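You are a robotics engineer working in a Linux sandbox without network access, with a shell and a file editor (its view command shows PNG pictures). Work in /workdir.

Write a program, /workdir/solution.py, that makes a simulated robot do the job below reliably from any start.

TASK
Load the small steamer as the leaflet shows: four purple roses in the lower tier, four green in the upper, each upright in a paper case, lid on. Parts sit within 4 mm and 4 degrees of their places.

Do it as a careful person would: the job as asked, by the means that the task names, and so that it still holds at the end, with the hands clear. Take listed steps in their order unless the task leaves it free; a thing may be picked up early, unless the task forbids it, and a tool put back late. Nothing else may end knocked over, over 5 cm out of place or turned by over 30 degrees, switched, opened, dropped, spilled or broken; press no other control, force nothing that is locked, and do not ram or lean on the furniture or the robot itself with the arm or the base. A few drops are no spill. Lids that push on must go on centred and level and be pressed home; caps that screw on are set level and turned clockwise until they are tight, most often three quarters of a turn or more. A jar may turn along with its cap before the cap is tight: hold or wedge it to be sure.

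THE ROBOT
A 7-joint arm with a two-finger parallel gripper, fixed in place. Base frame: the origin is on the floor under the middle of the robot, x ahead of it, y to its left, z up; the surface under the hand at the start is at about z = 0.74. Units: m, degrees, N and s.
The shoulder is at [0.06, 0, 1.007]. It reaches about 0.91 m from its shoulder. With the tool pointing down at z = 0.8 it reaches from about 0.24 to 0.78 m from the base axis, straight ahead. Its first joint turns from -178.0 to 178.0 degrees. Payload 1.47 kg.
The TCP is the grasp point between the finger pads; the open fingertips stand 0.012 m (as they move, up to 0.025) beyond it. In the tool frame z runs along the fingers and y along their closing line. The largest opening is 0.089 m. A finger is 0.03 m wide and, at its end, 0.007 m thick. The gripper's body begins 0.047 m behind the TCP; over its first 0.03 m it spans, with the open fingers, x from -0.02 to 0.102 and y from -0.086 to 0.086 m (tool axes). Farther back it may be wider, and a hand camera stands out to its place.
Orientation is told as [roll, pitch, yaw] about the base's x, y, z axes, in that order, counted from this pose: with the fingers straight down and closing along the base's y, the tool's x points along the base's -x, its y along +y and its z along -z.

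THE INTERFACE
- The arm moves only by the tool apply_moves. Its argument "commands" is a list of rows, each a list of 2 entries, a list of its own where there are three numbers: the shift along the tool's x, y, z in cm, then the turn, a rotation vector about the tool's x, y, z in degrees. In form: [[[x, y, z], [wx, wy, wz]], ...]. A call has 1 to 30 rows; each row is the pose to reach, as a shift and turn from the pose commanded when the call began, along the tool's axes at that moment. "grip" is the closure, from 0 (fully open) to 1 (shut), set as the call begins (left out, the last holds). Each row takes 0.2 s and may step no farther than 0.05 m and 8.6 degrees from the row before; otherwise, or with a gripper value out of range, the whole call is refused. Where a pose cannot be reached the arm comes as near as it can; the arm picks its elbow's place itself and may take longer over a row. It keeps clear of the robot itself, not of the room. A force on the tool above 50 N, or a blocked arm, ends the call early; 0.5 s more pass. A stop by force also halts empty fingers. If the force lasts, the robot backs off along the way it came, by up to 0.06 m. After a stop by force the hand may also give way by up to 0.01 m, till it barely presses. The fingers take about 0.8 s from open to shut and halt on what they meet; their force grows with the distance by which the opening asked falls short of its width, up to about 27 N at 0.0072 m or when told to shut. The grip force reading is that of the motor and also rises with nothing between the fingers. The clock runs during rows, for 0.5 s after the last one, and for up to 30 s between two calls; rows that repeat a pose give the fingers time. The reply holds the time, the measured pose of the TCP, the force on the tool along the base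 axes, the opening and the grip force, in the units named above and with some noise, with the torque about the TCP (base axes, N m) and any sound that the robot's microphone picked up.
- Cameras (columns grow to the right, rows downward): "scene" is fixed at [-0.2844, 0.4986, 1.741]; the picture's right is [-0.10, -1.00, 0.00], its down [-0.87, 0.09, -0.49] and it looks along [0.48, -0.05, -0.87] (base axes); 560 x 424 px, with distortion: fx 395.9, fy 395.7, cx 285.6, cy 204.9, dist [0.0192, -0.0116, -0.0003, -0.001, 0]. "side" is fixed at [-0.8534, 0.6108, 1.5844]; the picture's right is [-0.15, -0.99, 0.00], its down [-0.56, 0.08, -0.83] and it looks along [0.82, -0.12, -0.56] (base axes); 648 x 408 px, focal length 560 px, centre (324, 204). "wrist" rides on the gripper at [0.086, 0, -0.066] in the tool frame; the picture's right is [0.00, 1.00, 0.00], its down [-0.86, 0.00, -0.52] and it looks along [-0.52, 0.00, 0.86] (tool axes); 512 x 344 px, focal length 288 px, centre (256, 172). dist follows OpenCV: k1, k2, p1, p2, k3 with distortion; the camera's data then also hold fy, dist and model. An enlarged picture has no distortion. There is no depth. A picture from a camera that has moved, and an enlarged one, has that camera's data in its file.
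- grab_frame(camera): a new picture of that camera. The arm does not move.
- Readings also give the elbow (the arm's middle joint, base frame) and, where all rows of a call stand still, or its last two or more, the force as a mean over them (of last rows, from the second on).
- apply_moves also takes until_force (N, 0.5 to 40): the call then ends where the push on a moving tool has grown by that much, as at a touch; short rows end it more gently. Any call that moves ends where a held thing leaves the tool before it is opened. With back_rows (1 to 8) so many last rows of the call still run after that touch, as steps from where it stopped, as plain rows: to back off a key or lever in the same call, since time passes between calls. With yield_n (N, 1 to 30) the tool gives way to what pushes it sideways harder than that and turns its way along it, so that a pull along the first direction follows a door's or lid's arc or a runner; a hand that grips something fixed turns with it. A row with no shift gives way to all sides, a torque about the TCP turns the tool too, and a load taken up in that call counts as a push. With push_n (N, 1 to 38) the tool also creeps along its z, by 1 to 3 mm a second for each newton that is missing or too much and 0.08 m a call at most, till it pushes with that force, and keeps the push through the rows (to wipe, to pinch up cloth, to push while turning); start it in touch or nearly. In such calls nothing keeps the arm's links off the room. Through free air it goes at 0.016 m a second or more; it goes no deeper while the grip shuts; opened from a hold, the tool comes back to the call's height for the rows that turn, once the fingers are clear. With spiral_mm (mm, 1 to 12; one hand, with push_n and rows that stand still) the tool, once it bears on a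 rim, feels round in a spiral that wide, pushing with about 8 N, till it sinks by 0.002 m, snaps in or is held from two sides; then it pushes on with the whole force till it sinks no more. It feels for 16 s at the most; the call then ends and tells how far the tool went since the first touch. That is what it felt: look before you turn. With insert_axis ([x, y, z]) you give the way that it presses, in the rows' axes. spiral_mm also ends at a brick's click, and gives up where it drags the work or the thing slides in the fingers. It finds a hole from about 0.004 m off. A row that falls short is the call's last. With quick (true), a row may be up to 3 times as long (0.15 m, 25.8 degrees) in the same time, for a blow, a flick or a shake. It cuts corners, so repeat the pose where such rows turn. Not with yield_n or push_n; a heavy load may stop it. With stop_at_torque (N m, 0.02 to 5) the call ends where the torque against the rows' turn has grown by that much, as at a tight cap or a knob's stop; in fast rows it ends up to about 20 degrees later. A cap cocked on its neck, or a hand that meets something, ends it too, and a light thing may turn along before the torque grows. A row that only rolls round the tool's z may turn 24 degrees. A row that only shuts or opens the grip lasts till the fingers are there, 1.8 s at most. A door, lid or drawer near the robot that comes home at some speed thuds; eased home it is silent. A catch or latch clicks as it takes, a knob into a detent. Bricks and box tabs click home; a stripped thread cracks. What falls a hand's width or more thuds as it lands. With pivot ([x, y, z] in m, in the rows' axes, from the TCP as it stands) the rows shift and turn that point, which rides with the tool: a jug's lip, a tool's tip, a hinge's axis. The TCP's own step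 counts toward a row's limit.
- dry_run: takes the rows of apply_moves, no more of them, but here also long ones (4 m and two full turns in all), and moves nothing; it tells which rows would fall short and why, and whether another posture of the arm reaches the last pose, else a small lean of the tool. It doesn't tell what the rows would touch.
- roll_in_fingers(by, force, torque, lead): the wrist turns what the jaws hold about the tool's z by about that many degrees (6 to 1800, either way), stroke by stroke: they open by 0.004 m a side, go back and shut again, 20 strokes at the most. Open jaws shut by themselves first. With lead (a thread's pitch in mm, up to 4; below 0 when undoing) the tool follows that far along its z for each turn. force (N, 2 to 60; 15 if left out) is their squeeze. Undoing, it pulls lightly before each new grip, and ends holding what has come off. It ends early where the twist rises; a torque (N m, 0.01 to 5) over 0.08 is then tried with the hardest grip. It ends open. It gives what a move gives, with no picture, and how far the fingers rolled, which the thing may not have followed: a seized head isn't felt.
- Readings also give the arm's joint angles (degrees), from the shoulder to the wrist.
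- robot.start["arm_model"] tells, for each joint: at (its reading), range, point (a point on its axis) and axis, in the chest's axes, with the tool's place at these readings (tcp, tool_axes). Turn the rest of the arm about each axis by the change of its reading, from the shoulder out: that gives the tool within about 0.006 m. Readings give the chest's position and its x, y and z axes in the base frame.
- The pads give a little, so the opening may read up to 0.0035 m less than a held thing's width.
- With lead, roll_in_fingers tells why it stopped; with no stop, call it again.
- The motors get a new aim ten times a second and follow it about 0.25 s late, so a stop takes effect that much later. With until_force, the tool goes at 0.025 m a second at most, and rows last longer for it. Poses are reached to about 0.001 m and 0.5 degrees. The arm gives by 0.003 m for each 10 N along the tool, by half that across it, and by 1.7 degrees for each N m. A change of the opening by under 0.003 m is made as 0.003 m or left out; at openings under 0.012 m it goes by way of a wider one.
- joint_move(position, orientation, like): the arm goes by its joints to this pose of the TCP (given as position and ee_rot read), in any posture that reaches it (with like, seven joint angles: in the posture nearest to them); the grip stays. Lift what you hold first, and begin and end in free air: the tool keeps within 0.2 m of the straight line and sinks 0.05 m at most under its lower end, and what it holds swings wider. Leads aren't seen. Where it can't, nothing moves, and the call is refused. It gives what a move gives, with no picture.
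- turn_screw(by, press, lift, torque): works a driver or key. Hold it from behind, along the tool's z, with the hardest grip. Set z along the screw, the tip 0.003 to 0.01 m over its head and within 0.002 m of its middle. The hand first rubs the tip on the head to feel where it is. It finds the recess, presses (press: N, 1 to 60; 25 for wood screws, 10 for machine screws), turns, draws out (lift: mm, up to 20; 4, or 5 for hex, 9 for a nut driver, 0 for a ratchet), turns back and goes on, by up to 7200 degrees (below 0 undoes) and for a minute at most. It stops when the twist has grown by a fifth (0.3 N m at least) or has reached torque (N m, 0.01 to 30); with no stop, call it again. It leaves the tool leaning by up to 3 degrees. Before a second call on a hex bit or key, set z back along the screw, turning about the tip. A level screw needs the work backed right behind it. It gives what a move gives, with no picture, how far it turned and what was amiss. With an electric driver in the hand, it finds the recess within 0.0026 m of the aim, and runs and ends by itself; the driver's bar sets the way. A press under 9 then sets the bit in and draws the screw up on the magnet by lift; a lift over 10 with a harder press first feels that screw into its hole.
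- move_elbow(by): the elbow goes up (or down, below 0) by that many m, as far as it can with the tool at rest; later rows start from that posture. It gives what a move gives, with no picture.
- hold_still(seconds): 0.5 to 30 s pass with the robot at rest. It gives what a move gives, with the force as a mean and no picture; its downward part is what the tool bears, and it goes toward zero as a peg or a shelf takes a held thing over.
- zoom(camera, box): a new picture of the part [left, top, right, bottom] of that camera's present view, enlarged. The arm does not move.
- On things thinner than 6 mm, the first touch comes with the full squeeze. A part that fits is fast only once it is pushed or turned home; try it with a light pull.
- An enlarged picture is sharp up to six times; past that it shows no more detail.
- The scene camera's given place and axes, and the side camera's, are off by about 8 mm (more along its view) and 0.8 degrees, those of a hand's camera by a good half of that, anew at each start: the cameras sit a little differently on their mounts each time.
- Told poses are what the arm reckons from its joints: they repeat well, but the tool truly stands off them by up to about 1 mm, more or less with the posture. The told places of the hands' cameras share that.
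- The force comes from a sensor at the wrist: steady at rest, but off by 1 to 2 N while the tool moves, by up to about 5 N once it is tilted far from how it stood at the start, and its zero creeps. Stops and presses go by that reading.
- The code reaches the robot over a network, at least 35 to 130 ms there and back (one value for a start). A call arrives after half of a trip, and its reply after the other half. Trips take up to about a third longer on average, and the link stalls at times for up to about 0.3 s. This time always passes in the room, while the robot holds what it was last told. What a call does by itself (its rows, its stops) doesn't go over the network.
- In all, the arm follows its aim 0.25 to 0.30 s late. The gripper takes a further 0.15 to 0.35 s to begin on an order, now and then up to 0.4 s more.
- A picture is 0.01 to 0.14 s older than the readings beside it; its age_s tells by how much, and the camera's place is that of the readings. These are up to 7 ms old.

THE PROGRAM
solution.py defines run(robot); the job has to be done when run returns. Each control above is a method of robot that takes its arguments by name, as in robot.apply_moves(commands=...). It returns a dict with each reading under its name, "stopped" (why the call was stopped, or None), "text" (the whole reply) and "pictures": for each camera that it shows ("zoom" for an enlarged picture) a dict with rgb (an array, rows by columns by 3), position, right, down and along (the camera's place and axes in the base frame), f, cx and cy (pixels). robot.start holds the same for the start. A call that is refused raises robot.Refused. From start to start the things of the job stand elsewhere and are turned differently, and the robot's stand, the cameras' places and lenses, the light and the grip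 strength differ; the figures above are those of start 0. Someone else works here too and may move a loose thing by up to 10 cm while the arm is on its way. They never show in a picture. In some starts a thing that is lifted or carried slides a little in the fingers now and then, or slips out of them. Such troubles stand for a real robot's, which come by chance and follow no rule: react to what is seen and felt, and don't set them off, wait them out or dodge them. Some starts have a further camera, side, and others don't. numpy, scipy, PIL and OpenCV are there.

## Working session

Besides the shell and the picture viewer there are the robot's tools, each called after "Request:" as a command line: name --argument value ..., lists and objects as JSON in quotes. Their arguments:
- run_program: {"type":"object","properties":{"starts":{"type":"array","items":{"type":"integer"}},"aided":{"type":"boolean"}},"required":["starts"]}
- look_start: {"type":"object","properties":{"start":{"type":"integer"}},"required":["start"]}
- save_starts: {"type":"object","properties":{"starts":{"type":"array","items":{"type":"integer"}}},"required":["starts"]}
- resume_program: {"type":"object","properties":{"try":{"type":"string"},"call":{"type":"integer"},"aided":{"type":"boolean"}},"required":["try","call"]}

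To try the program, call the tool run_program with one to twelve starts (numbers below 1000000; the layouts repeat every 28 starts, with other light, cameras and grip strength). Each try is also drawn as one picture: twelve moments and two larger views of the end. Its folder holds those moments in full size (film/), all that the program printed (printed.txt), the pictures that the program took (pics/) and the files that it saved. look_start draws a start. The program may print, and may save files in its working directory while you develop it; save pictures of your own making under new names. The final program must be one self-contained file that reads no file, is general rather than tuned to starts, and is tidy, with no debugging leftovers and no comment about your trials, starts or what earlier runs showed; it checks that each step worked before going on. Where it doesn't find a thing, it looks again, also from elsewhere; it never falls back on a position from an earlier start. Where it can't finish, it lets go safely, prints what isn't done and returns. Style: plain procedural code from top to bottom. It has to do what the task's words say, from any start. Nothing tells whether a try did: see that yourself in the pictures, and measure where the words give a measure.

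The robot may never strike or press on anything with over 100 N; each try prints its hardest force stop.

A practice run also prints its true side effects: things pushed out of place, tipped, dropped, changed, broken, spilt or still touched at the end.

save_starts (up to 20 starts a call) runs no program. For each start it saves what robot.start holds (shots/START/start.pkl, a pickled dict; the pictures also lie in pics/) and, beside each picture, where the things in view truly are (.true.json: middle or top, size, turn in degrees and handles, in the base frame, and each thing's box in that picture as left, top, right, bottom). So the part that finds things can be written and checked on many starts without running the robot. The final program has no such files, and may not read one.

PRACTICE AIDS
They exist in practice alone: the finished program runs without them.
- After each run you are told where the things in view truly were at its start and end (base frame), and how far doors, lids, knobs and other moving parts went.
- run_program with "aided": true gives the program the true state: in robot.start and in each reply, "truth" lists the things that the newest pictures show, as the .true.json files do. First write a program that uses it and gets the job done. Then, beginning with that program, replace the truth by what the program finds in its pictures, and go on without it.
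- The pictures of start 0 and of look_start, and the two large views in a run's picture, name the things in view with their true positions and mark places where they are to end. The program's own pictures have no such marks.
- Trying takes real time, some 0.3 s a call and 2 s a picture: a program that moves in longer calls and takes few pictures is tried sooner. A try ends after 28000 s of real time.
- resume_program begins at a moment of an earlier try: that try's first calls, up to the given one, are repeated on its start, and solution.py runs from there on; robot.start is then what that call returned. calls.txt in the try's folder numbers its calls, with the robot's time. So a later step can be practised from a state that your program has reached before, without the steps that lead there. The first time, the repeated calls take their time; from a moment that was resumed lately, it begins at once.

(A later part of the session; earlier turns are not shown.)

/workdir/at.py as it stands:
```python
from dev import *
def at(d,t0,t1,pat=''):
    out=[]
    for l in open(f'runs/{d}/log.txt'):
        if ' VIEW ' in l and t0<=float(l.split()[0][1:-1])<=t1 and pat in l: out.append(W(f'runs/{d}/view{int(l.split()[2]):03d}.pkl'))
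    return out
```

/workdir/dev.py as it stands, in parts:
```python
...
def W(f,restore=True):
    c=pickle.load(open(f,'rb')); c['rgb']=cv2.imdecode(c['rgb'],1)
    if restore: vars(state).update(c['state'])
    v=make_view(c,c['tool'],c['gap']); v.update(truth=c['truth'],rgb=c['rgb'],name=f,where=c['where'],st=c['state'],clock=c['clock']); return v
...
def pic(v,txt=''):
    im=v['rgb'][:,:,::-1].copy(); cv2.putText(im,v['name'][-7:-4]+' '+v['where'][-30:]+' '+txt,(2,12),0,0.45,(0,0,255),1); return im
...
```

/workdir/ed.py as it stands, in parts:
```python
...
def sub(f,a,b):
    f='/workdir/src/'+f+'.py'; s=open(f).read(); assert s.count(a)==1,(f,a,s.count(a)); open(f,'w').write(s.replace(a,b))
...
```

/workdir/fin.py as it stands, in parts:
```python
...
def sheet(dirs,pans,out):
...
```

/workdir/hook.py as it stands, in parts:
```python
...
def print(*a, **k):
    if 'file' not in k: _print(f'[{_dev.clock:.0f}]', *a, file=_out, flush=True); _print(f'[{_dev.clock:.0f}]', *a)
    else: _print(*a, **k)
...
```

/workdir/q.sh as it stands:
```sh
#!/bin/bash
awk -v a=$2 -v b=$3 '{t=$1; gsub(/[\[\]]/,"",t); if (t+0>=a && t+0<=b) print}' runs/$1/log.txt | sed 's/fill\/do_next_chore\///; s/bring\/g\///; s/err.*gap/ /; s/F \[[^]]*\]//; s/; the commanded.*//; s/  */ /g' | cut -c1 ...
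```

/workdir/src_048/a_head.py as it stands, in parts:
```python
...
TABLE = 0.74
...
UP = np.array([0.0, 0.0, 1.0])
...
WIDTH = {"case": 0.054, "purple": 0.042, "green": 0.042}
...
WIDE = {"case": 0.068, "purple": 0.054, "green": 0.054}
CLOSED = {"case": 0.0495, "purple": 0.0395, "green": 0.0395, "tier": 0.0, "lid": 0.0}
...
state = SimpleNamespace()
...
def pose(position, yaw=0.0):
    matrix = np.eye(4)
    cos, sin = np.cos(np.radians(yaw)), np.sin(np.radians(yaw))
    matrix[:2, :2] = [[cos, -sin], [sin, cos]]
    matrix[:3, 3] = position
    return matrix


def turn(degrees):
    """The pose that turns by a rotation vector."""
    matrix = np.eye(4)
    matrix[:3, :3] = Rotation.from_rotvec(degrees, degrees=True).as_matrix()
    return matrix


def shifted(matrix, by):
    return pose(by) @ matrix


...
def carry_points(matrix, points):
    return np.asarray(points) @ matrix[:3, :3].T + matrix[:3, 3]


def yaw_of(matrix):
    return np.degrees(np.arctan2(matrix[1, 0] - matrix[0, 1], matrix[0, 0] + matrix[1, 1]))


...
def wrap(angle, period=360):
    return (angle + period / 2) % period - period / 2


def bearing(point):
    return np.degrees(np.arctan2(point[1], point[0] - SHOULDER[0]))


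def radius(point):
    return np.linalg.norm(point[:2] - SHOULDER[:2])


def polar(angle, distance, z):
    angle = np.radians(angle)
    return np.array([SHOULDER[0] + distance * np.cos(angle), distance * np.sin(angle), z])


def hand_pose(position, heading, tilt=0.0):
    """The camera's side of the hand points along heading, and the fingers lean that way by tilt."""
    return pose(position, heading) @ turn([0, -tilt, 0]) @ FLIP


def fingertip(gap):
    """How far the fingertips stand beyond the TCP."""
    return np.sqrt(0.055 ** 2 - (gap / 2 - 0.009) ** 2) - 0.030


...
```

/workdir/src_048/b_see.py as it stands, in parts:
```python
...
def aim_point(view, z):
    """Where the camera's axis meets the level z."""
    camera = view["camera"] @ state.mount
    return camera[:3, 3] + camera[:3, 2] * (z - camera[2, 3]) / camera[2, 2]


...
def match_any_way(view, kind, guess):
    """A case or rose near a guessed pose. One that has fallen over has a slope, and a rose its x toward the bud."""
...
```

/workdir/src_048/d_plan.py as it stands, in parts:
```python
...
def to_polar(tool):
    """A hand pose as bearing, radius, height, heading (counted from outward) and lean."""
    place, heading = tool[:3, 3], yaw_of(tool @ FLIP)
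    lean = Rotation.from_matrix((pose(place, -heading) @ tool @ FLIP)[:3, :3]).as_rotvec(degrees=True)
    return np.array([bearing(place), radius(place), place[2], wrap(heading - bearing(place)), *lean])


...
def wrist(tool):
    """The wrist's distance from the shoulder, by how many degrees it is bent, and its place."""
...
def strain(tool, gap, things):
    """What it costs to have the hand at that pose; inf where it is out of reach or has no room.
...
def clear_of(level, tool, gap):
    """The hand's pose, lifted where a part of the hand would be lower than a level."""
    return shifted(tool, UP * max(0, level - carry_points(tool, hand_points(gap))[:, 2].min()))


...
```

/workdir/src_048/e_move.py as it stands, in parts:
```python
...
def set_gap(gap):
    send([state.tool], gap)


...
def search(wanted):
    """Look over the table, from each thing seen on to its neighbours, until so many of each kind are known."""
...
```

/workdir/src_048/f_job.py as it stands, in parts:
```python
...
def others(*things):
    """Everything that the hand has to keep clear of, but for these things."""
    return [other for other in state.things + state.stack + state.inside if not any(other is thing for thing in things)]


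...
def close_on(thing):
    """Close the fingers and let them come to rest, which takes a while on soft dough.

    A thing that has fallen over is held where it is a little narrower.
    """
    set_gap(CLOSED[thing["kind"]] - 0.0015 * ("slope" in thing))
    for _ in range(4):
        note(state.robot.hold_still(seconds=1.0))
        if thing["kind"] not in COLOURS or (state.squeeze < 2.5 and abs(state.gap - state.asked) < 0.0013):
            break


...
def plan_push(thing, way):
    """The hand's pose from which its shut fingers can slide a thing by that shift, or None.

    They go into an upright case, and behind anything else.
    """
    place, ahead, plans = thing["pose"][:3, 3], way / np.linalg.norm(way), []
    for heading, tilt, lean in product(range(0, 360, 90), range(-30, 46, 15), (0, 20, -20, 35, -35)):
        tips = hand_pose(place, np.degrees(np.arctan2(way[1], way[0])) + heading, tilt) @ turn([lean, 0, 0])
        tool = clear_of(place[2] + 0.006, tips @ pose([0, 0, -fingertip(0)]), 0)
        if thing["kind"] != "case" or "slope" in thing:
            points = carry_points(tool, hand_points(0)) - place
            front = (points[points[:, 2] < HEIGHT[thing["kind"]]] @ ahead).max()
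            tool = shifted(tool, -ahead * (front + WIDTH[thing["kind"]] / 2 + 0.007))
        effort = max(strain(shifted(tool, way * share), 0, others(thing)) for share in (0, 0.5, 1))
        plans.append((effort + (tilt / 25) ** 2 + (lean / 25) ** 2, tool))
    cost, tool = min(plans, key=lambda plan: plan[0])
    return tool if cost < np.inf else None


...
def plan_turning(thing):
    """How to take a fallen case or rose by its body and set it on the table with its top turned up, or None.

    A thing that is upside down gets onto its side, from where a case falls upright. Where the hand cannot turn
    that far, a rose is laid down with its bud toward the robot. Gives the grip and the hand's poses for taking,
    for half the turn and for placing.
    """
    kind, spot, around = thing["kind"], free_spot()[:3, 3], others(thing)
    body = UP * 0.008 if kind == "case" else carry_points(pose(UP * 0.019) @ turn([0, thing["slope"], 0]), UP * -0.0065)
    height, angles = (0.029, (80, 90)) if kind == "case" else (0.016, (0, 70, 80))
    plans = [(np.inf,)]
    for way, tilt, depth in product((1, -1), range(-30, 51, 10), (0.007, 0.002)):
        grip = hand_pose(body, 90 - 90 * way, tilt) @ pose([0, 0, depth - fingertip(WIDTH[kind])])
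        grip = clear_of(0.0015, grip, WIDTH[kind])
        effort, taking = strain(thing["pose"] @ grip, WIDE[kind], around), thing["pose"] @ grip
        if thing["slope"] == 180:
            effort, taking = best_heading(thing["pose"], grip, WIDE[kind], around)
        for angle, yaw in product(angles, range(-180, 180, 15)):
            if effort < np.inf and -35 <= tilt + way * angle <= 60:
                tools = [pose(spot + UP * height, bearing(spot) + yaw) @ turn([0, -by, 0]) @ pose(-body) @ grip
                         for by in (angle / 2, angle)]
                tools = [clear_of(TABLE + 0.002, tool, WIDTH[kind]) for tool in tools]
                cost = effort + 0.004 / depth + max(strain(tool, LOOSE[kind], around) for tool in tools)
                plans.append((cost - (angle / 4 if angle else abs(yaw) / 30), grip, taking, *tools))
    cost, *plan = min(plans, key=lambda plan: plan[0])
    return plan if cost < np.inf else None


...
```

View /workdir/v/t.png

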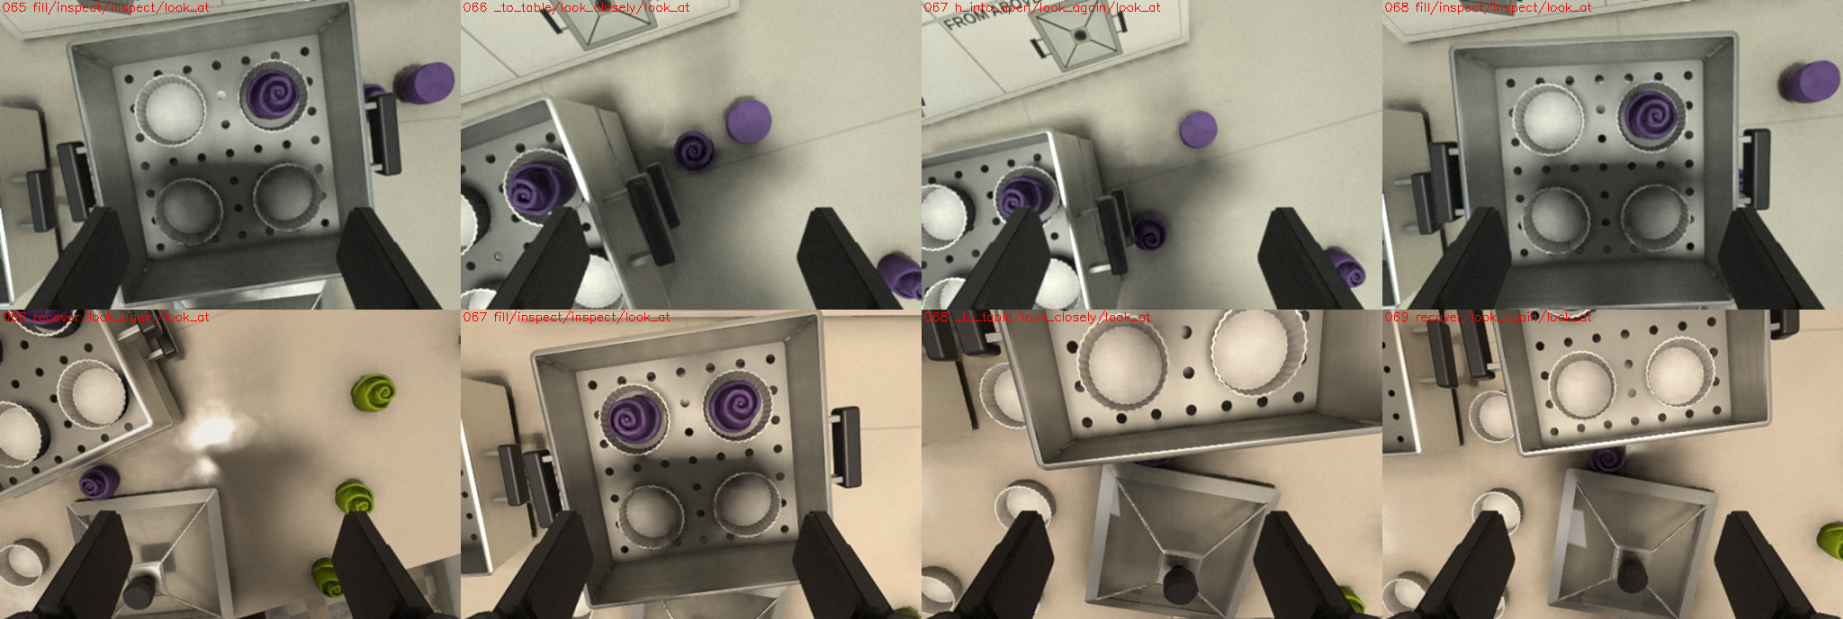

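```bash
cd /workdir; cat > t2.py <<'E'
from at import *
import copy
for run,t0,t1 in (('048_start9',1234,1245),('048_start9',1285,1296),('048_start8',734,745),('048_start8',784,795),('048_start10',842,850)):
    v=at(run,t0,t1,'look_closely')[0]; W(v['name'])
    th=[t for t in state.things if t['kind']=='purple']
    th=min(th,key=lambda t: np.linalg.norm(t['pose'][:2,3]-aim_point(v,TABLE+0.02)[:2]))
    th.pop('slope',None); th.update(match_any_way(v,'purple',th['pose']))
    p=th['pose'][:3,3]
    print(run,t0,'slope',th.get('slope'),'r',round(radius(p),3),'bearing',round(bearing(p)),'bud',round(wrap(yaw_of(th['pose'])-bearing(p))))
    fs=free_spot(); print(' free',round(radius(fs[:3,3]),3),round(bearing(fs[:3,3])), 'seen radii',np.round(np.percentile([radius(s[:3,3]) for s in state.seen],[0,10,50,90,100]),2))
    # takings
    kind='purple'; around=others(th); body=carry_points(pose(UP * 0.019) @ turn([0, th["slope"], 0]), UP * -0.0065)
    for way in (1,-1):
        row=[]
        for tilt in range(-30,51,10):
            grip = hand_pose(body, 90 - 90 * way, tilt) @ pose([0, 0, 0.007 - fingertip(WIDTH[kind])])
            grip = clear_of(0.0015, grip, WIDTH[kind]); T=th['pose']@grip
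            row.append(f"{tilt}:{strain(T,WIDE[kind],around):.1f}({wrist(T)[0]:.2f},{to_polar(T)[3]:.0f})")
        print('  way',way,' '.join(row))
    _fs=free_spot
    for r in (0.4,0.45,0.5,0.55,0.6):
        def free_spot(): return pose(polar(bearing(fs[:3,3]),r,TABLE))
        pl=plan_turning(th)
        print('   r',r, None if pl is None else (to_polar(pl[1])[3:].round(), to_polar(pl[3])[3:].round(), round(np.degrees(np.arccos((pl[3]@np.linalg.inv(pl[0]))[2,2])))))
    free_spot=_fs
E
python t2.py; diff <(sed -n '/^def free_spot/,/^def bring/p' src_042/f_job.py) /dev/null | head -90
```

```text
048_start9 1234 slope 90 r 0.638 bearing 17 bud -177
 free 0.598 87 seen radii [0.39 0.39 0.55 0.76 0.8 ]
  way 1 -30:inf(0.45,-177) -20:inf(0.48,-177) -10:inf(0.52,-177) 0:inf(0.57,-177) 10:inf(0.62,-177) 20:inf(0.66,-177) 30:inf(0.71,-177) 40:inf(0.76,-177) 50:inf(0.80,-177)
  way -1 -30:inf(0.71,3) -20:inf(0.66,3) -10:0.5(0.62,3) 0:0.5(0.57,3) 10:0.5(0.52,3) 20:1.4(0.48,3) 30:inf(0.45,3) 40:inf(0.43,3) 50:inf(0.42,3)
   r 0.4 (array([ 3.,  0., 10.,  0.]), array([15., -0., 10.,  0.]), 0)
   r 0.45 (array([ 3.,  0., 10.,  0.]), array([15., -0., 10.,  0.]), 0)
   r 0.5 (array([ 3.,  0., 10.,  0.]), array([15., -0., 10.,  0.]), 0)
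   r 0.55 (array([ 3.,  0., 10.,  0.]), array([15., -0., 10.,  0.]), 0)
   r 0.6 (array([ 3.,  0., 10.,  0.]), array([15., -0., 10.,  0.]), 0)
048_start9 1285 slope 90 r 0.591 bearing 87 bud -167
 free 0.638 17 seen radii [0.39 0.39 0.55 0.76 0.8 ]
  way 1 -30:inf(0.41,-167) -20:inf(0.44,-167) -10:inf(0.48,-167) 0:inf(0.52,-167) 10:inf(0.57,-167) 20:inf(0.61,-167) 30:inf(0.66,-167) 40:inf(0.70,-167) 50:inf(0.75,-167)
  way -1 -30:inf(0.66,13) -20:0.5(0.61,13) -10:0.5(0.57,13) 0:1.5(0.52,13) 10:1.5(0.48,13) 20:inf(0.44,13) 30:inf(0.41,13) 40:inf(0.38,13) 50:inf(0.37,13)
   r 0.4 (array([13.,  0., 10.,  0.]), array([15., -0., 10., -0.]), 0)
   r 0.45 (array([13.,  0., 10.,  0.]), array([15., -0., 10., -0.]), 0)
   r 0.5 (array([13.,  0., 10.,  0.]), array([15., -0., 10., -0.]), 0)
   r 0.55 (array([13.,  0., 10.,  0.]), array([15., -0., 10., -0.]), 0)
   r 0.6 (array([13.,  0., 10.,  0.]), array([15., -0., 10., -0.]), 0)
048_start8 734 slope 90 r 0.578 bearing 80 bud 180
 free 0.571 14 seen radii [0.39 0.47 0.61 0.73 0.82]
  way 1 -30:inf(0.39,180) -20:inf(0.42,180) -10:inf(0.46,180) 0:inf(0.51,180) 10:inf(0.56,180) 20:inf(0.60,180) 30:inf(0.65,180) 40:inf(0.70,180) 50:inf(0.74,180)
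  way -1 -30:inf(0.65,-0) -20:0.5(0.60,-0) -10:0.5(0.56,-0) 0:1.5(0.51,-0) 10:1.5(0.46,-0) 20:3.0(0.42,-0) 30:inf(0.39,-0) 40:inf(0.37,-0) 50:inf(0.36,-0)
   r 0.4 (array([-0.,  0., 20., -0.]), array([15., -0., 20.,  0.]), 0)
   r 0.45 (array([-0.,  0., 20., -0.]), array([15., -0., 20.,  0.]), 0)
   r 0.5 (array([-0.,  0., 20., -0.]), array([15., -0., 20.,  0.]), 0)
   r 0.55 (array([-0.,  0., 20., -0.]), array([15., -0., 20.,  0.]), 0)
   r 0.6 (array([-0.,  0., 20., -0.]), array([15., -0., 20.,  0.]), 0)
048_start8 784 slope 90 r 0.565 bearing 14 bud -164
 free 0.584 80 seen radii [0.39 0.47 0.61 0.72 0.82]
  way 1 -30:inf(0.38,-164) -20:inf(0.41,-164) -10:inf(0.45,-164) 0:inf(0.50,-164) 10:inf(0.54,-164) 20:inf(0.59,-164) 30:inf(0.63,-164) 40:inf(0.68,-164) 50:inf(0.72,-164)
  way -1 -30:1.1(0.63,16) -20:0.5(0.59,16) -10:0.5(0.54,16) 0:0.5(0.50,16) 10:0.5(0.45,16) 20:inf(0.41,16) 30:inf(0.38,16) 40:inf(0.36,16) 50:inf(0.35,16)
   r 0.4 (array([16., -0., 20.,  0.]), array([15., -0., 20.,  0.]), 0)
   r 0.45 (array([16., -0., 20.,  0.]), array([15., -0., 20.,  0.]), 0)
   r 0.5 (array([16., -0., 20.,  0.]), array([15., -0., 20.,  0.]), 0)
   r 0.55 (array([16., -0., 20.,  0.]), array([15., -0., 20.,  0.]), 0)
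   r 0.6 (array([16., -0., 20.,  0.]), array([15., -0., 20.,  0.]), 0)
048_start10 842 slope 90 r 0.433 bearing -42 bud 72
 free 0.638 -23 seen radii [0.33 0.41 0.6  0.73 0.74]
  way 1 -30:inf(0.41,72) -20:1.9(0.39,72) -10:0.9(0.37,72) 0:0.9(0.36,73) 10:0.9(0.34,73) 20:0.9(0.34,73) 30:0.9(0.34,74) 40:0.9(0.34,74) 50:0.9(0.35,74)
  way -1 -30:1.3(0.34,-106) -20:1.3(0.34,-107) -10:1.3(0.34,-107) 0:1.3(0.36,-107) 10:1.3(0.37,-108) 20:1.3(0.39,-108) 30:1.3(0.41,-108) 40:1.3(0.44,-109) 50:3.9(0.46,-109)
   r 0.4 (array([72., -0., 20.,  0.]), array([ 46.,  -0., -60.,   0.]), 80)
   r 0.45 (array([72., -0., 20.,  0.]), array([ 46.,  -0., -60.,   0.]), 80)
   r 0.5 (array([72., -0., 20.,  0.]), array([ 46.,  -0., -60.,   0.]), 80)
   r 0.55 (array([72., -0., 20.,  0.]), array([ 46.,  -0., -60.,   0.]), 80)
   r 0.6 (array([72., -0., 20.,  0.]), array([ 46.,  -0., -60.,   0.]), 80)
1,58d0
< def free_spot():
<     """A clear place on the table, within easy reach, where something stood before."""
<     def merit(spot):
<         room = min([0.05] + [distance_to(thing, carry_points(spot, 0.03 * CIRCLE)) for thing in others()])
<         return room - 0.1 * abs(radius(spot[:3, 3]) - 0.55)
< 
<     return max((pose([*seen[:2, 3], TABLE]) for seen in state.seen), key=merit)
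< 
< 
< def move_to_table(things):
<     """Set one of these things on a clear place of the table."""
<     plan = plan_round(things, free_spot())
<     if not plan:
<         forget(*things)
<         raise Trouble("there is no way to take the " + NAMES[things[0]["kind"]])
<     take_round(*plan[:3])
<     put_down(plan[3])
< 
< 
< def plan_turning(rose):
<     """How to take a fallen rose by its body and set it on the table with its bud turned up.
< 
<     Where the hand cannot turn that far, the rose is laid down with its bud toward the robot.
<     Gives the grip and the hand's poses for taking and for placing.
<     """
<     kind, spot, around = rose["kind"], free_spot()[:3, 3], others(rose)
<     body = carry_points(pose(UP * 0.019) @ turn([0, rose["slope"], 0]), UP * -0.0065)
<     plans = [(np.inf,)]
<     for way, tilt, depth in product((1, -1), range(-30, 51, 10), (0.007, 0.002)):
<         grip = hand_pose(body, 90 - 90 * way, tilt) @ pose([0, 0, depth - fingertip(WIDTH[kind])])
<         effort = strain(rose["pose"] @ grip, WIDE[kind], around) + 0.004 / depth
<         for angle, yaw in product((0, 70, 80), range(-180, 180, 15)):
<             if effort < np.inf and -30 <= tilt + way * angle <= 50:
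<                 tool = pose(spot + UP * 0.016, bearing(spot) + yaw) @ turn([0, -angle, 0]) @ pose(-body) @ grip
<                 cost = effort + strain(tool, LOOSE[kind], around) - angle / 4 - (0 if angle else abs(yaw) / 30)
<                 plans.append((cost, grip, rose["pose"] @ grip, tool))
<     cost, *plan = min(plans, key=lambda plan: plan[0])
<     if cost == np.inf:
<         raise lost(rose, "lies where the hand has no room")
<     return plan
< 
< 
< def stand_up(rose):
<     """Take a close look at a rose that seems to have fallen over, and turn it toward upright."""
<     rose.pop("slope")
<     rose.update(match_rose(look_at(rose["pose"][:3, 3] + UP * 0.02, distance=0.2), rose["kind"], rose["pose"]))
<     if rose["score"] < MATCH:
<         raise lost(rose, "has moved")
<     if "slope" in rose:
<         grip, taking, placing = plan_turning(rose)
<         travel(shifted(taking, UP * 0.045), WIDE[rose["kind"]])
<         grasp(rose, taking, grip)
<         move(shifted(state.tool, UP * 0.03))
<         check_hold()
<         look_again(put_down(placing))
< 
< 
< def bring(kind, spot):
```

```bash
cd /workdir; cat > t3.py <<'E'
from at import *
from multiprocessing import Pool
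v=at('048_start9',1234,1245,'look_closely')[0]; W(v['name'])
state.things=[];state.stack=[];state.inside=[];state.tried=[]
def f(a):
    r,yaw,slope=a
    globals()['free_spot']=lambda: pose(polar(40,r,TABLE))
    th={'kind':'purple','pose':pose(polar(0,r,TABLE),yaw),'slope':slope}
    pl=plan_turning(th)
    if pl is None: return '   --   '
    ang=round(np.degrees(np.arccos(min(1,(pl[3]@np.linalg.inv(pl[0]))[2,2]))))
    c=sum(strain(T,0.05,[]) for T in (pl[1],pl[3]))
    return f'{ang:3d}/{c:4.1f}'
Y=list(range(0,181,15))
with Pool(4) as P:
  for slope in (90,):
    print('     ',' '.join(f'{y:8d}' for y in Y))
    for r in (0.4,0.45,0.5,0.55,0.6,0.65,0.7,0.75):
        print(f'{r:5.2f}',' '.join(P.map(f,[(r,y,slope) for y in Y])))
E
time python t3.py; nproc
```

```text
             0       15       30       45       60       75       90      105      120      135      150      165      180
 0.40  80/ 1.3  80/ 1.3  80/ 1.3  80/ 1.4  80/ 1.5  80/ 1.6  80/ 1.7  80/ 1.5  80/ 1.7  70/ 3.4   0/ 1.1   0/ 1.0   0/ 1.0
 0.45  80/ 1.3  80/ 1.3  80/ 1.3  80/ 1.4  80/ 1.5  80/ 1.6  80/ 1.7  80/ 1.5  80/ 1.5  70/ 3.1  70/ 3.7   0/ 1.0   0/ 1.0
 0.50  80/ 1.3  80/ 1.3  80/ 1.3  80/ 1.4  80/ 1.5  80/ 1.6  80/ 1.7  80/ 1.5  80/ 1.4  70/ 2.7  70/ 3.3   0/ 1.0   0/ 1.0
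 0.55  80/ 1.3  80/ 1.3  80/ 1.3  80/ 1.4  80/ 1.5  80/ 1.6  80/ 1.7  80/ 1.5  80/ 1.4  80/ 3.2  70/ 3.0   0/ 1.0   0/ 1.0
 0.60  80/ 1.4  80/ 1.4  80/ 1.5  80/ 1.4  80/ 1.5  80/ 1.6  80/ 1.7  80/ 1.5  80/ 1.4  80/ 2.7  80/ 3.7   0/ 1.0   0/ 1.0
 0.65  70/ 1.4  70/ 1.4  70/ 1.5  80/ 2.6  80/ 1.7  80/ 1.6  80/ 1.7  80/ 1.5  80/ 1.4  80/ 2.0  80/ 3.1   0/ 1.0   0/ 1.0
 0.70   0/ 2.6   0/ 2.6   0/ 2.6   0/ 2.2   0/ 2.0  70/ 2.5  80/ 2.1  80/ 1.5  80/ 1.4  80/ 1.5  80/ 3.0   0/ 1.3   0/ 1.3
 0.75   0/ 2.6   0/ 2.6   0/ 2.6   0/ 2.3   0/ 2.0    --       --       --     80/ 1.4  80/ 1.3  80/ 2.8   0/ 2.5   0/ 2.4
2
real	0m15.234s
user	0m29.185s
sys	0m0.123s
```

```bash
cd /workdir; ./q.sh 048_start10 1190 1225 | cut -c1-200; cat > t1.py <<'E'
from at import *
vs=at('048_start10',1190,1235)[:4]
vs+=at('048_start10',335,356)[:4]
sheet([pic(v) for v in vs],4,scale=0.9)
E
python t1.py; ./q.sh 048_start10 335 356 | cut -c1-200
```

```text
[1193] bring/locate/locate/search/travel/move 10 p [42. -0.] [ 530. 1079.] 0.0888 0.0 q [ 26 -12 16 123 5 38 -3] 
[1193] VIEW 130 bring/locate/locate/search
[1193] move_to_table case None [127. -24. 0.]
[1198] move_to_table/look_closely/look_at/travel/move 13 p [15. 0.] [579. 963.] 0.0888 0.1 q [ 11 10 3 110 0 43 0] 
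[1198] VIEW 131 move_to_table/look_closely/look_at
[1198] push_into_open case None [129. -22. 0.]
[1200] move_to_table/g/push_into_open/travel/move 9 p [16. 2.] [587. 987.] 0.0 22.1 q [ 29 26 0 84 -35 80 20] 
[1210] move_to_table/g/push_into_open/lower/move 11 p [16. 2.] [587. 772.] 0.0 21.7 q [ 29 42 -2 94 -40 58 35] 
[1211] move_to_table/g/push_into_open/lower/move 3 p [16. 2.] [588. 770.] 0.0 22.0 q [ 29 42 -2 93 -40 58 35] 
[1218] move_to_table/g/push_into_open/move 9 p [ 30. -11.] [598. 770.] 0.0 22.3 q [ 40 50 2 79 -36 70 40] 
[1219] move_to_table/g/push_into_open/move 3 p [ 29. -10.] [597. 769.] 0.0 22.0 q [ 39 49 2 80 -36 70 40] 
[1222] move_to_table/g/push_into_open/look_again/look_at/travel/rise/move 11 p [ 29. -10.] [596. 972.] 0.0 21.9 q [ 40 36 2 70 -33 90 28] 
[1225] move_to_table/g/push_into_open/look_again/look_at/travel/move 10 p [15. 0.] [570. 977.] 0.0888 0.0 q [ 14 3 1 121 0 31 0] 
[1225] VIEW 132 move_to_table/g/push_into_open/look_again/look_at
[335] bring/set_round/set_round/release/release/rise/move 7 p [ 5. 42.] [587. 911.] 0.0592 0.1 q [ -7 19 11 106 10 46 -52] 
[338] fill/inspect/inspect/look_at/travel/move 11 p [2. 0.] [535. 929.] 0.0888 0.1 q [ -2 2 4 129 0 26 0] 
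[338] VIEW 46 fill/inspect/inspect/look_at
[343] bring/take_round/travel/move 13 p [ 20. -73.] [599. 902.] 0.068 0.0 q [ 22 26 4 95 -20 58 88] 
[348] bring/take_round/travel/move 8 p [ 20. -73.] [599. 814.] 0.068 0.1 q [ 23 33 2 99 -22 47 92] 
[348] VIEW 47 bring/take_round
[349] bring/take_round/grasp/settle/move 2 p [ 20. -73.] [600. 814.] 0.068 0.1 q [ 23 33 2 99 -22 47 92] 
[351] bring/take_round/grasp/lower/move 6 p [ 20. -73.] [600. 787.] 0.068 0.1 q [ 23 36 1 99 -22 44 93] stopped in row 4: the force on the tool change
[351] Setback: the paper case does not fit between the fingers
[354] recover/rise/move 9 p [ 20. -73.] [600. 909.] 0.068 0.2 q [ 23 26 3 94 -19 58 87] 
```

View /workdir/v/t.png

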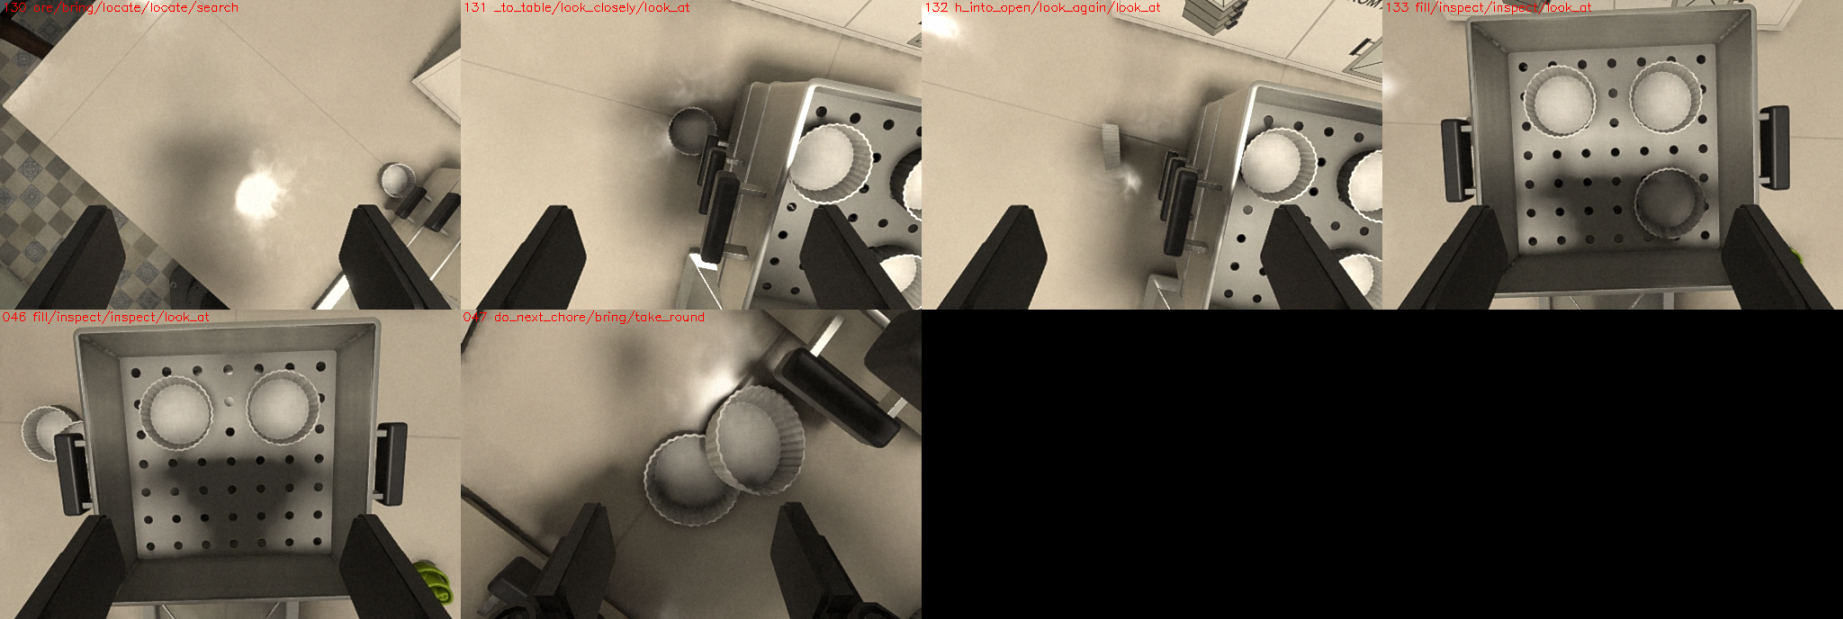

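```bash
cd /workdir; cat ed.py; cat > e1.py <<'E'
from ed import *
sub('f_job','''    A thing that has fallen over is held where it is a little narrower.
    """
    set_gap(CLOSED[thing["kind"]] - 0.0015 * ("slope" in thing))''','''    A case that lies upside down is held where it is a little narrower.
    """
    set_gap(CLOSED[thing["kind"]] - 0.0015 * (thing["kind"] == "case" and "slope" in thing))''')
sub('f_job','''    They go into an upright case, and behind anything else.
''','''    They go behind the thing, or into an upright case, whose rim they must not overhang lest it tip.
''')
sub('f_job','''        effort = max(strain(shifted(tool, way * share), 0, others(thing)) for share in (0, 0.5, 1))
        plans.append((effort + (tilt / 25) ** 2 + (lean / 25) ** 2, tool))
    cost, tool = min(plans, key=lambda plan: plan[0])
    return tool if cost < np.inf else None
''','''        elif tool[:3, 2] @ ahead < -0.36:
            continue
        effort = max(strain(shifted(tool, way * share), 0, around) for share in (0, 1))
        plans.append((effort + (tilt / 25) ** 2 + (lean / 25) ** 2, tool))
    for cost, tool in sorted(plans, key=lambda plan: plan[0]):
        if cost < np.inf and all(strain(shifted(tool, by), 0, around) < np.inf for by in np.linspace(0, way, 12)):
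            return tool
    return None
''')
sub('f_job','''    place, ahead, plans = thing["pose"][:3, 3], way / np.linalg.norm(way), []
''','''    place, ahead, around, plans = thing["pose"][:3, 3], way / np.linalg.norm(way), others(thing), []
''')
sub('f_job','''    that far, a rose is laid down with its bud toward the robot. Gives the grip and the hand's poses for taking,
    for half the turn and for placing.
''','''    that far, a rose is laid down with its bud to the side, from where it can. Gives the grip and the hand's
    poses for taking, for half the turn and for placing.
''')
sub('f_job','''                plans.append((cost - (angle / 4 if angle else abs(yaw) / 30), grip, taking, *tools))
''','''                if kind != "case" and thing["slope"] - angle > 45:
                    cost += abs(abs(yaw) - 115) / 15
                plans.append((cost - angle / 4, grip, taking, *tools))
''')
E
python e1.py; sed -n '/^def plan_push/,/^def push_into/p' src/f_job.py; cat cov.py | head -50
```

```text
import re
def sub(f,a,b):
    f='/workdir/src/'+f+'.py'; s=open(f).read(); assert s.count(a)==1,(f,a,s.count(a)); open(f,'w').write(s.replace(a,b))
def fn(f,name,new):
    f='/workdir/src/'+f+'.py'; s=open(f).read(); m=re.search(r'^def '+name+r'\(.*?(?=^\n\n|\Z)',s,re.S|re.M); assert m,name
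    rest=s[m.end():]
    open(f,'w').write(s[:m.start()]+(new.strip('\n')+'\n'+rest if new.strip() else rest[2:]))
def plan_push(thing, way):
    """The hand's pose from which its shut fingers can slide a thing by that shift, or None.

    They go behind the thing, or into an upright case, whose rim they must not overhang lest it tip.
    """
    place, ahead, around, plans = thing["pose"][:3, 3], way / np.linalg.norm(way), others(thing), []
    for heading, tilt, lean in product(range(0, 360, 90), range(-30, 46, 15), (0, 20, -20, 35, -35)):
        tips = hand_pose(place, np.degrees(np.arctan2(way[1], way[0])) + heading, tilt) @ turn([lean, 0, 0])
        tool = clear_of(place[2] + 0.006, tips @ pose([0, 0, -fingertip(0)]), 0)
        if thing["kind"] != "case" or "slope" in thing:
            points = carry_points(tool, hand_points(0)) - place
            front = (points[points[:, 2] < HEIGHT[thing["kind"]]] @ ahead).max()
            tool = shifted(tool, -ahead * (front + WIDTH[thing["kind"]] / 2 + 0.007))
        elif tool[:3, 2] @ ahead < -0.36:
            continue
        effort = max(strain(shifted(tool, way * share), 0, around) for share in (0, 1))
        plans.append((effort + (tilt / 25) ** 2 + (lean / 25) ** 2, tool))
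    for cost, tool in sorted(plans, key=lambda plan: plan[0]):
        if cost < np.inf and all(strain(shifted(tool, by), 0, around) < np.inf for by in np.linspace(0, way, 12)):
            return tool
    return None


def push_into_open(thing):
from dev import *
from multiprocessing import Pool
v=W(sorted(glob.glob('runs/045_start111/view*.pkl'))[4]); base=dict(vars(state))
def scene(tiers,spare):
    vars(state).update(base); state.inside=[]; state.tried=[]
    state.things=[t for t in base['things'] if t['kind']=='lid' or (spare and t['kind']=='tier')]
    state.stack=list(base['stack'])+([{'kind':'tier','pose':shifted(base['stack'][1]['pose'],UP*0.0615)}] if tiers==2 else [])
def test(a):
    tiers,spare,kind,slope,x,y,yaw=a; scene(tiers,spare)
    t={'kind':kind,'pose':pose([x,y,TABLE],yaw)}
    if slope: t['slope']=slope
    def dist(o):
        l=abs(between(o['pose'],t['pose'])[:2,3]); return l.max()-0.087
    if min(dist(o) for o in others())<WIDTH[kind]/2-0.004: return -1
    state.things.append(t)
    if (plan_turning(t) if slope else plan_round([t],free_spot())): return 0
    return 1 if any(plan_push(t,w) is not None for w in ways_out(t)) else 2
if __name__=='__main__':
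    rng=np.random.default_rng(0); ims=[]
    for tiers,spare,kind,slope in eval(sys.argv[1]):
        pan=base['stack'][0]['pose']; pts=[]
        for gapw in (0.0,0.015,0.04):
            h=0.087+WIDTH[kind]/2-0.003+gapw
            for s in np.arange(-h,h+.001,0.03): pts+=[(h,s),(s,h),(s,-h)] if s>-0.06 else [(h,s)]
        A=[(tiers,spare,kind,slope,*carry_points(pan,[x,y,0])[:2],rng.uniform(0,360)) for x,y in pts]
        t0=time.time(); R=Pool(4).map(test,A,1); print(tiers,spare,kind,slope,[R.count(k) for k in (0,1,2)],round(time.time()-t0))
        im=np.full((400,400,3),255,np.uint8); Q=lambda p:(int(200-(p[1]+.104)*900),int(130-(p[0]-.619)*900)); scene(tiers,spare)
        for o in others(): cv2.polylines(im,[np.array([Q(carry_points(o['pose'],[.086*a,.086*b,0])) for a,b in[(1,1),(1,-1),(-1,-1),(-1,1)]])],True,0)
        for a,r in zip(A,R):
            if r>=0: cv2.circle(im,Q(a[4:6]),5,[(0,180,0),(255,100,0),(0,0,255)][r],-1)
        cv2.putText(im,f'{tiers} {spare} {kind} {slope}',(5,15),0,0.5,0); ims.append(im)
    sheet(ims,3)
```

```bash
cd /workdir; for r in 048_start9 048_start8 048_start7 048_start10; do echo $r; grep -h "stand_up/grasp/close_on/set_gap" runs/$r/log.txt | sed 's/.*gap \([0-9.]* [0-9.]*\).*/\1/' | tr '\n' ';'; echo; done; for r in runs/04[1-7]*/ runs/03[5-9]*/; do x=$(grep -h "stand_up.*grasp.*set_gap" $r/log.txt 2>/dev/null | sed 's/.*gap \([0-9.]* [0-9.]*\).*/\1/' | tr '\n' ';'); [ -n "$x" ] && echo $r $x; done; echo upright; grep -h "take_round/grasp/close_on/set_gap" runs/048_start[789]/log.txt | sed 's/.*gap \([0-9.]* [0-9.]*\).*/\1/' | awk '$1<0.046' | tr '\n' ';'
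```

```text
048_start9
0.0392 2.1;0.0385 1.8;0.0381 2.0;0.0381 0.4;0.0392 2.0;0.0389 1.4;0.0363 16.3;0.0377 1.5;0.0381 2.4;0.0392 1.8;0.0381 2.3;0.0385 3.7;0.0381 1.6;0.0381 2.8;
048_start8
0.0387 2.5;0.0385 0.8;0.0387 0.8;0.0387 1.7;0.0328 11.0;0.0381 0.9;0.0385 1.3;0.0385 1.0;0.0381 0.9;0.0385 0.8;0.0367 17.3;0.0385 0.6;0.0385 0.8;0.0385 0.7;0.0385 0.1;0.0513 9.5;0.0387 2.0;0.0385 1.1;
048_start7
0.0389 2.5;0.037 15.2;
048_start10
0.0389 2.4;0.0384 1.6;0.0376 3.2;
runs/046_start107/ 0.0516 4.5;
runs/047_start0/ 0.04 0.1;
runs/047_start2/ 0.0396 0.0;
runs/047_start5/ 0.0396 0.2;0.0396 0.7;0.0356 12.9;0.04 0.0;0.0396 0.1;0.04 0.1;0.0396 0.3;0.0396 0.0;0.04 0.0;0.0396 0.2;0.04 0.1;
upright
0.0376 1.7;0.0399 0.6;0.0399 0.7;0.0396 0.1;0.0389 1.4;0.0399 1.0;0.0399 1.0;0.04 1.4;0.04 1.2;0.0425 0.1;0.0396 1.4;0.0396 0.8;0.0381 2.2;0.04 0.6;0.0352 15.4;0.04 1.7;0.0387 1.4;0.0392 1.9;0.0403 1.1;0.0389 0.7;0.0396 0.1;0.04 0.5;0.04 1.5;0.04 0.4;0.0392 2.6;0.04 0.5;0.0396 0.0;0.04 0.0;0.04 0.1;0.0396 0.7;
```

```bash
cd /workdir; cat > t4.py <<'E'
import glob,re,numpy as np
rows=[]
for f in sorted(glob.glob('runs/0[2-4]*/log.txt')):
    L=open(f).read().split('\n'); prev=None
    for i,l in enumerate(L):
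        m=re.search(r'gap ([0-9.]+) ([0-9.]+)',l)
        if not m: continue
        g,s=float(m[1]),float(m[2]); t=float(l.split()[0][1:-1])
        if 'take_round/grasp' in l and 'set_gap' in l and prev and 0.05<prev[0]<0.058: rows.append((f.split('/')[1],prev[0],g,s,t-prev[1]))
        prev=(g,t)
a=np.array([r[1:] for r in rows]); print(len(a),(a[:,2]>7).sum())
for r in rows:
    if r[3]>5: print(r)
import collections
c=collections.Counter(r[0][:3] for r in rows); d=collections.Counter(r[0][:3] for r in rows if r[3]>7); print({k:(d[k],c[k]) for k in c})
E
python t4.py; grep -rl "broken" runs/*/*.txt 2>/dev/null | head; ls runs/048_start9 | grep -v view
```

```text
470 36
('022_start8', 0.0543, 0.0381, 8.1, 1.0)
('025_start21', 0.0544, 0.0381, 5.8, 1.0)
('025_start26', 0.0536, 0.0524, 26.3, 1.0)
('025_start8', 0.0543, 0.0372, 9.8, 1.0)
('027_start35', 0.0539, 0.0377, 9.4, 2.0)
('029_start1', 0.0535, 0.0344, 11.5, 2.0)
('038_start62', 0.054, 0.0367, 14.7, 1.0)
('038_start62', 0.054, 0.0389, 7.4, 1.0)
('038_start64', 0.054, 0.0356, 14.8, 3.0)
('038_start64', 0.054, 0.0381, 11.5, 1.0)
('038_start66', 0.0541, 0.0373, 15.6, 1.0)
('038_start71', 0.054, 0.0388, 7.1, 1.0)
('038_start73', 0.0537, 0.0373, 15.2, 1.0)
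('038_start73', 0.0537, 0.0389, 6.3, 1.0)
('038_start74', 0.0539, 0.0385, 15.8, 2.0)
('038_start75', 0.0539, 0.0392, 6.2, 1.0)
('038_start75', 0.0539, 0.0385, 10.0, 1.0)
('038_start75', 0.0539, 0.0376, 17.4, 1.0)
('041_start66', 0.0541, 0.0383, 10.0, 2.0)
('041_start66', 0.0541, 0.037, 17.7, 1.0)
('041_start74', 0.0539, 0.0361, 16.0, 2.0)
('041_start74', 0.0539, 0.0387, 7.3, 1.0)
('041_start76', 0.0541, 0.0391, 6.1, 1.0)
('041_start76', 0.0541, 0.0388, 8.2, 1.0)
('041_start77', 0.0536, 0.0336, 8.7, 2.0)
('041_start77', 0.0541, 0.0392, 6.8, 2.0)
('041_start77', 0.0536, 0.0368, 15.8, 1.0)
('041_start77', 0.0536, 0.0336, 10.9, 2.0)
('041_start80', 0.0539, 0.0336, 10.0, 1.0)
('041_start80', 0.0539, 0.0381, 13.0, 1.0)
('041_start81', 0.0537, 0.0364, 16.3, 2.0)
('041_start81', 0.0541, 0.0367, 16.9, 2.0)
('041_start82', 0.054, 0.0365, 16.3, 1.0)
('041_start83', 0.054, 0.0389, 9.4, 1.0)
('041_start83', 0.0537, 0.0365, 17.5, 2.0)
('047_start5', 0.0537, 0.0387, 20.7, 3.0)
('047_start5', 0.0539, 0.0376, 19.3, 2.0)
('047_start5', 0.0537, 0.0352, 13.1, 2.0)
('048_start1', 0.0535, 0.0367, 12.5, 1.0)
('048_start10', 0.054, 0.0372, 15.9, 1.0)
('048_start8', 0.0537, 0.0352, 15.4, 2.0)
{'021': (0, 4), '022': (1, 15), '025': (2, 54), '027': (1, 107), '029': (1, 26), '038': (10, 78), '041': (15, 101), '047': (3, 33), '048': (3, 52)}
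calls.txt
film
film.png
log.txt
pics
printed.txt
solution.py
```

```bash
cd /workdir; for r in 027_start35 029_start1 038_start62; do echo == $r; grep -n "^CLOSED\|^WIDE" runs/$r/solution.py; sed -n '/^def set_gap/,/^def /p' runs/$r/solution.py | head -8;  sed -n '/^def close_on/,/^def /p' runs/$r/solution.py | head -12; done; grep -B3 -A3 "0.0387 20.7" runs/047_start5/log.txt | cut -c1-260; grep -n "hold_still" runs/047_start5/calls.txt | head -3; head -5 runs/047_start5/calls.txt
```

```text
== 027_start35
40:WIDE = {"case": 0.068, "purple": 0.054, "green": 0.054}
41:CLOSED = {"case": 0.0495, "purple": 0.0375, "green": 0.0375, "tier": 0.0, "lid": 0.0}
def set_gap(gap):
    send([state.tool], gap)


def glide(start, end, **options):
== 029_start1
42:WIDE = {"case": 0.068, "purple": 0.054, "green": 0.054}
43:CLOSED = {"case": 0.0495, "purple": 0.0375, "green": 0.0375, "tier": 0.0, "lid": 0.0}
def set_gap(gap):
    send([state.tool], gap)


def glide(start, end, **options):
== 038_start62
42:WIDE = {"case": 0.068, "purple": 0.054, "green": 0.054}
43:CLOSED = {"case": 0.0495, "purple": 0.0395, "green": 0.0395, "tier": 0.0, "lid": 0.0}
def set_gap(gap):
    send([state.tool], gap)


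def glide(start, end, **options):
def close_on(kind):
    """Close the fingers and let them come to rest, which takes a while on soft dough."""
    set_gap(CLOSED[kind])
    for _ in range(4):
        note(state.robot.hold_still(seconds=1.0))
        if kind not in COLOURS or (state.squeeze < 2.5 and abs(state.gap - CLOSED[kind]) < 0.0013):
            break


def grasp(thing, tool, grip):
[578] fill/do_next_chore/bring/take_round/grasp/settle/move 2 p [13. -0.] [580. 816.] err [-0.7  0.3 -0.5] 0.3 gap 0.0537 0.0 F [0.1, -0.5, -0.4] q [ 35  28 -24 111  19  34 -13]  
[581] fill/do_next_chore/bring/take_round/grasp/lower/move 6 p [13.  0.] [581. 776.] err [ 0.1 -0.6  0.7] 0.4 gap 0.0537 0.1 F [-0.2, -0.5, -0.2] q [ 33  33 -21 112  22  29 -15]  
[582] fill/do_next_chore/bring/take_round/grasp/lower/move 3 p [13.  0.] [581. 772.] err [ 0.   0.1 -0.4] 0.1 gap 0.0537 0.1 F [0.2, -0.4, -0.2] q [ 33  33 -20 111  22  29 -15]  
[585] fill/do_next_chore/bring/take_round/grasp/close_on/set_gap 1 p [13.  0.] [581. 772.] err [ 0.  -0.1  0.4] 0.0 gap 0.0387 20.7 F [0.0, -0.5, 0.9] q [ 33  33 -20 111  22  29 -15] stopped in row 1: the held thing left the tool; the commanded pose is now the
[588] fill/do_next_chore/bring/take_round/move 7 p [13.  0.] [581. 802.] err [-0.  -0.5  0. ] 0.0 gap 0.0396 0.8 F [-0.1, 0.0, -0.8] q [ 34  30 -22 111  20  32 -14]  
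[588] VIEW 70 fill/do_next_chore/bring/take_round
hand 0.55 [ 1.2 -1. ] 10
71:71 152.1 s hold_still
95:95 209.4 s hold_still
113:113 249.5 s hold_still
1 1.0 s apply_moves
2 4.6 s joint_move
3 6.8 s apply_moves
4 6.9 s grab_frame
5 11.5 s apply_moves
```

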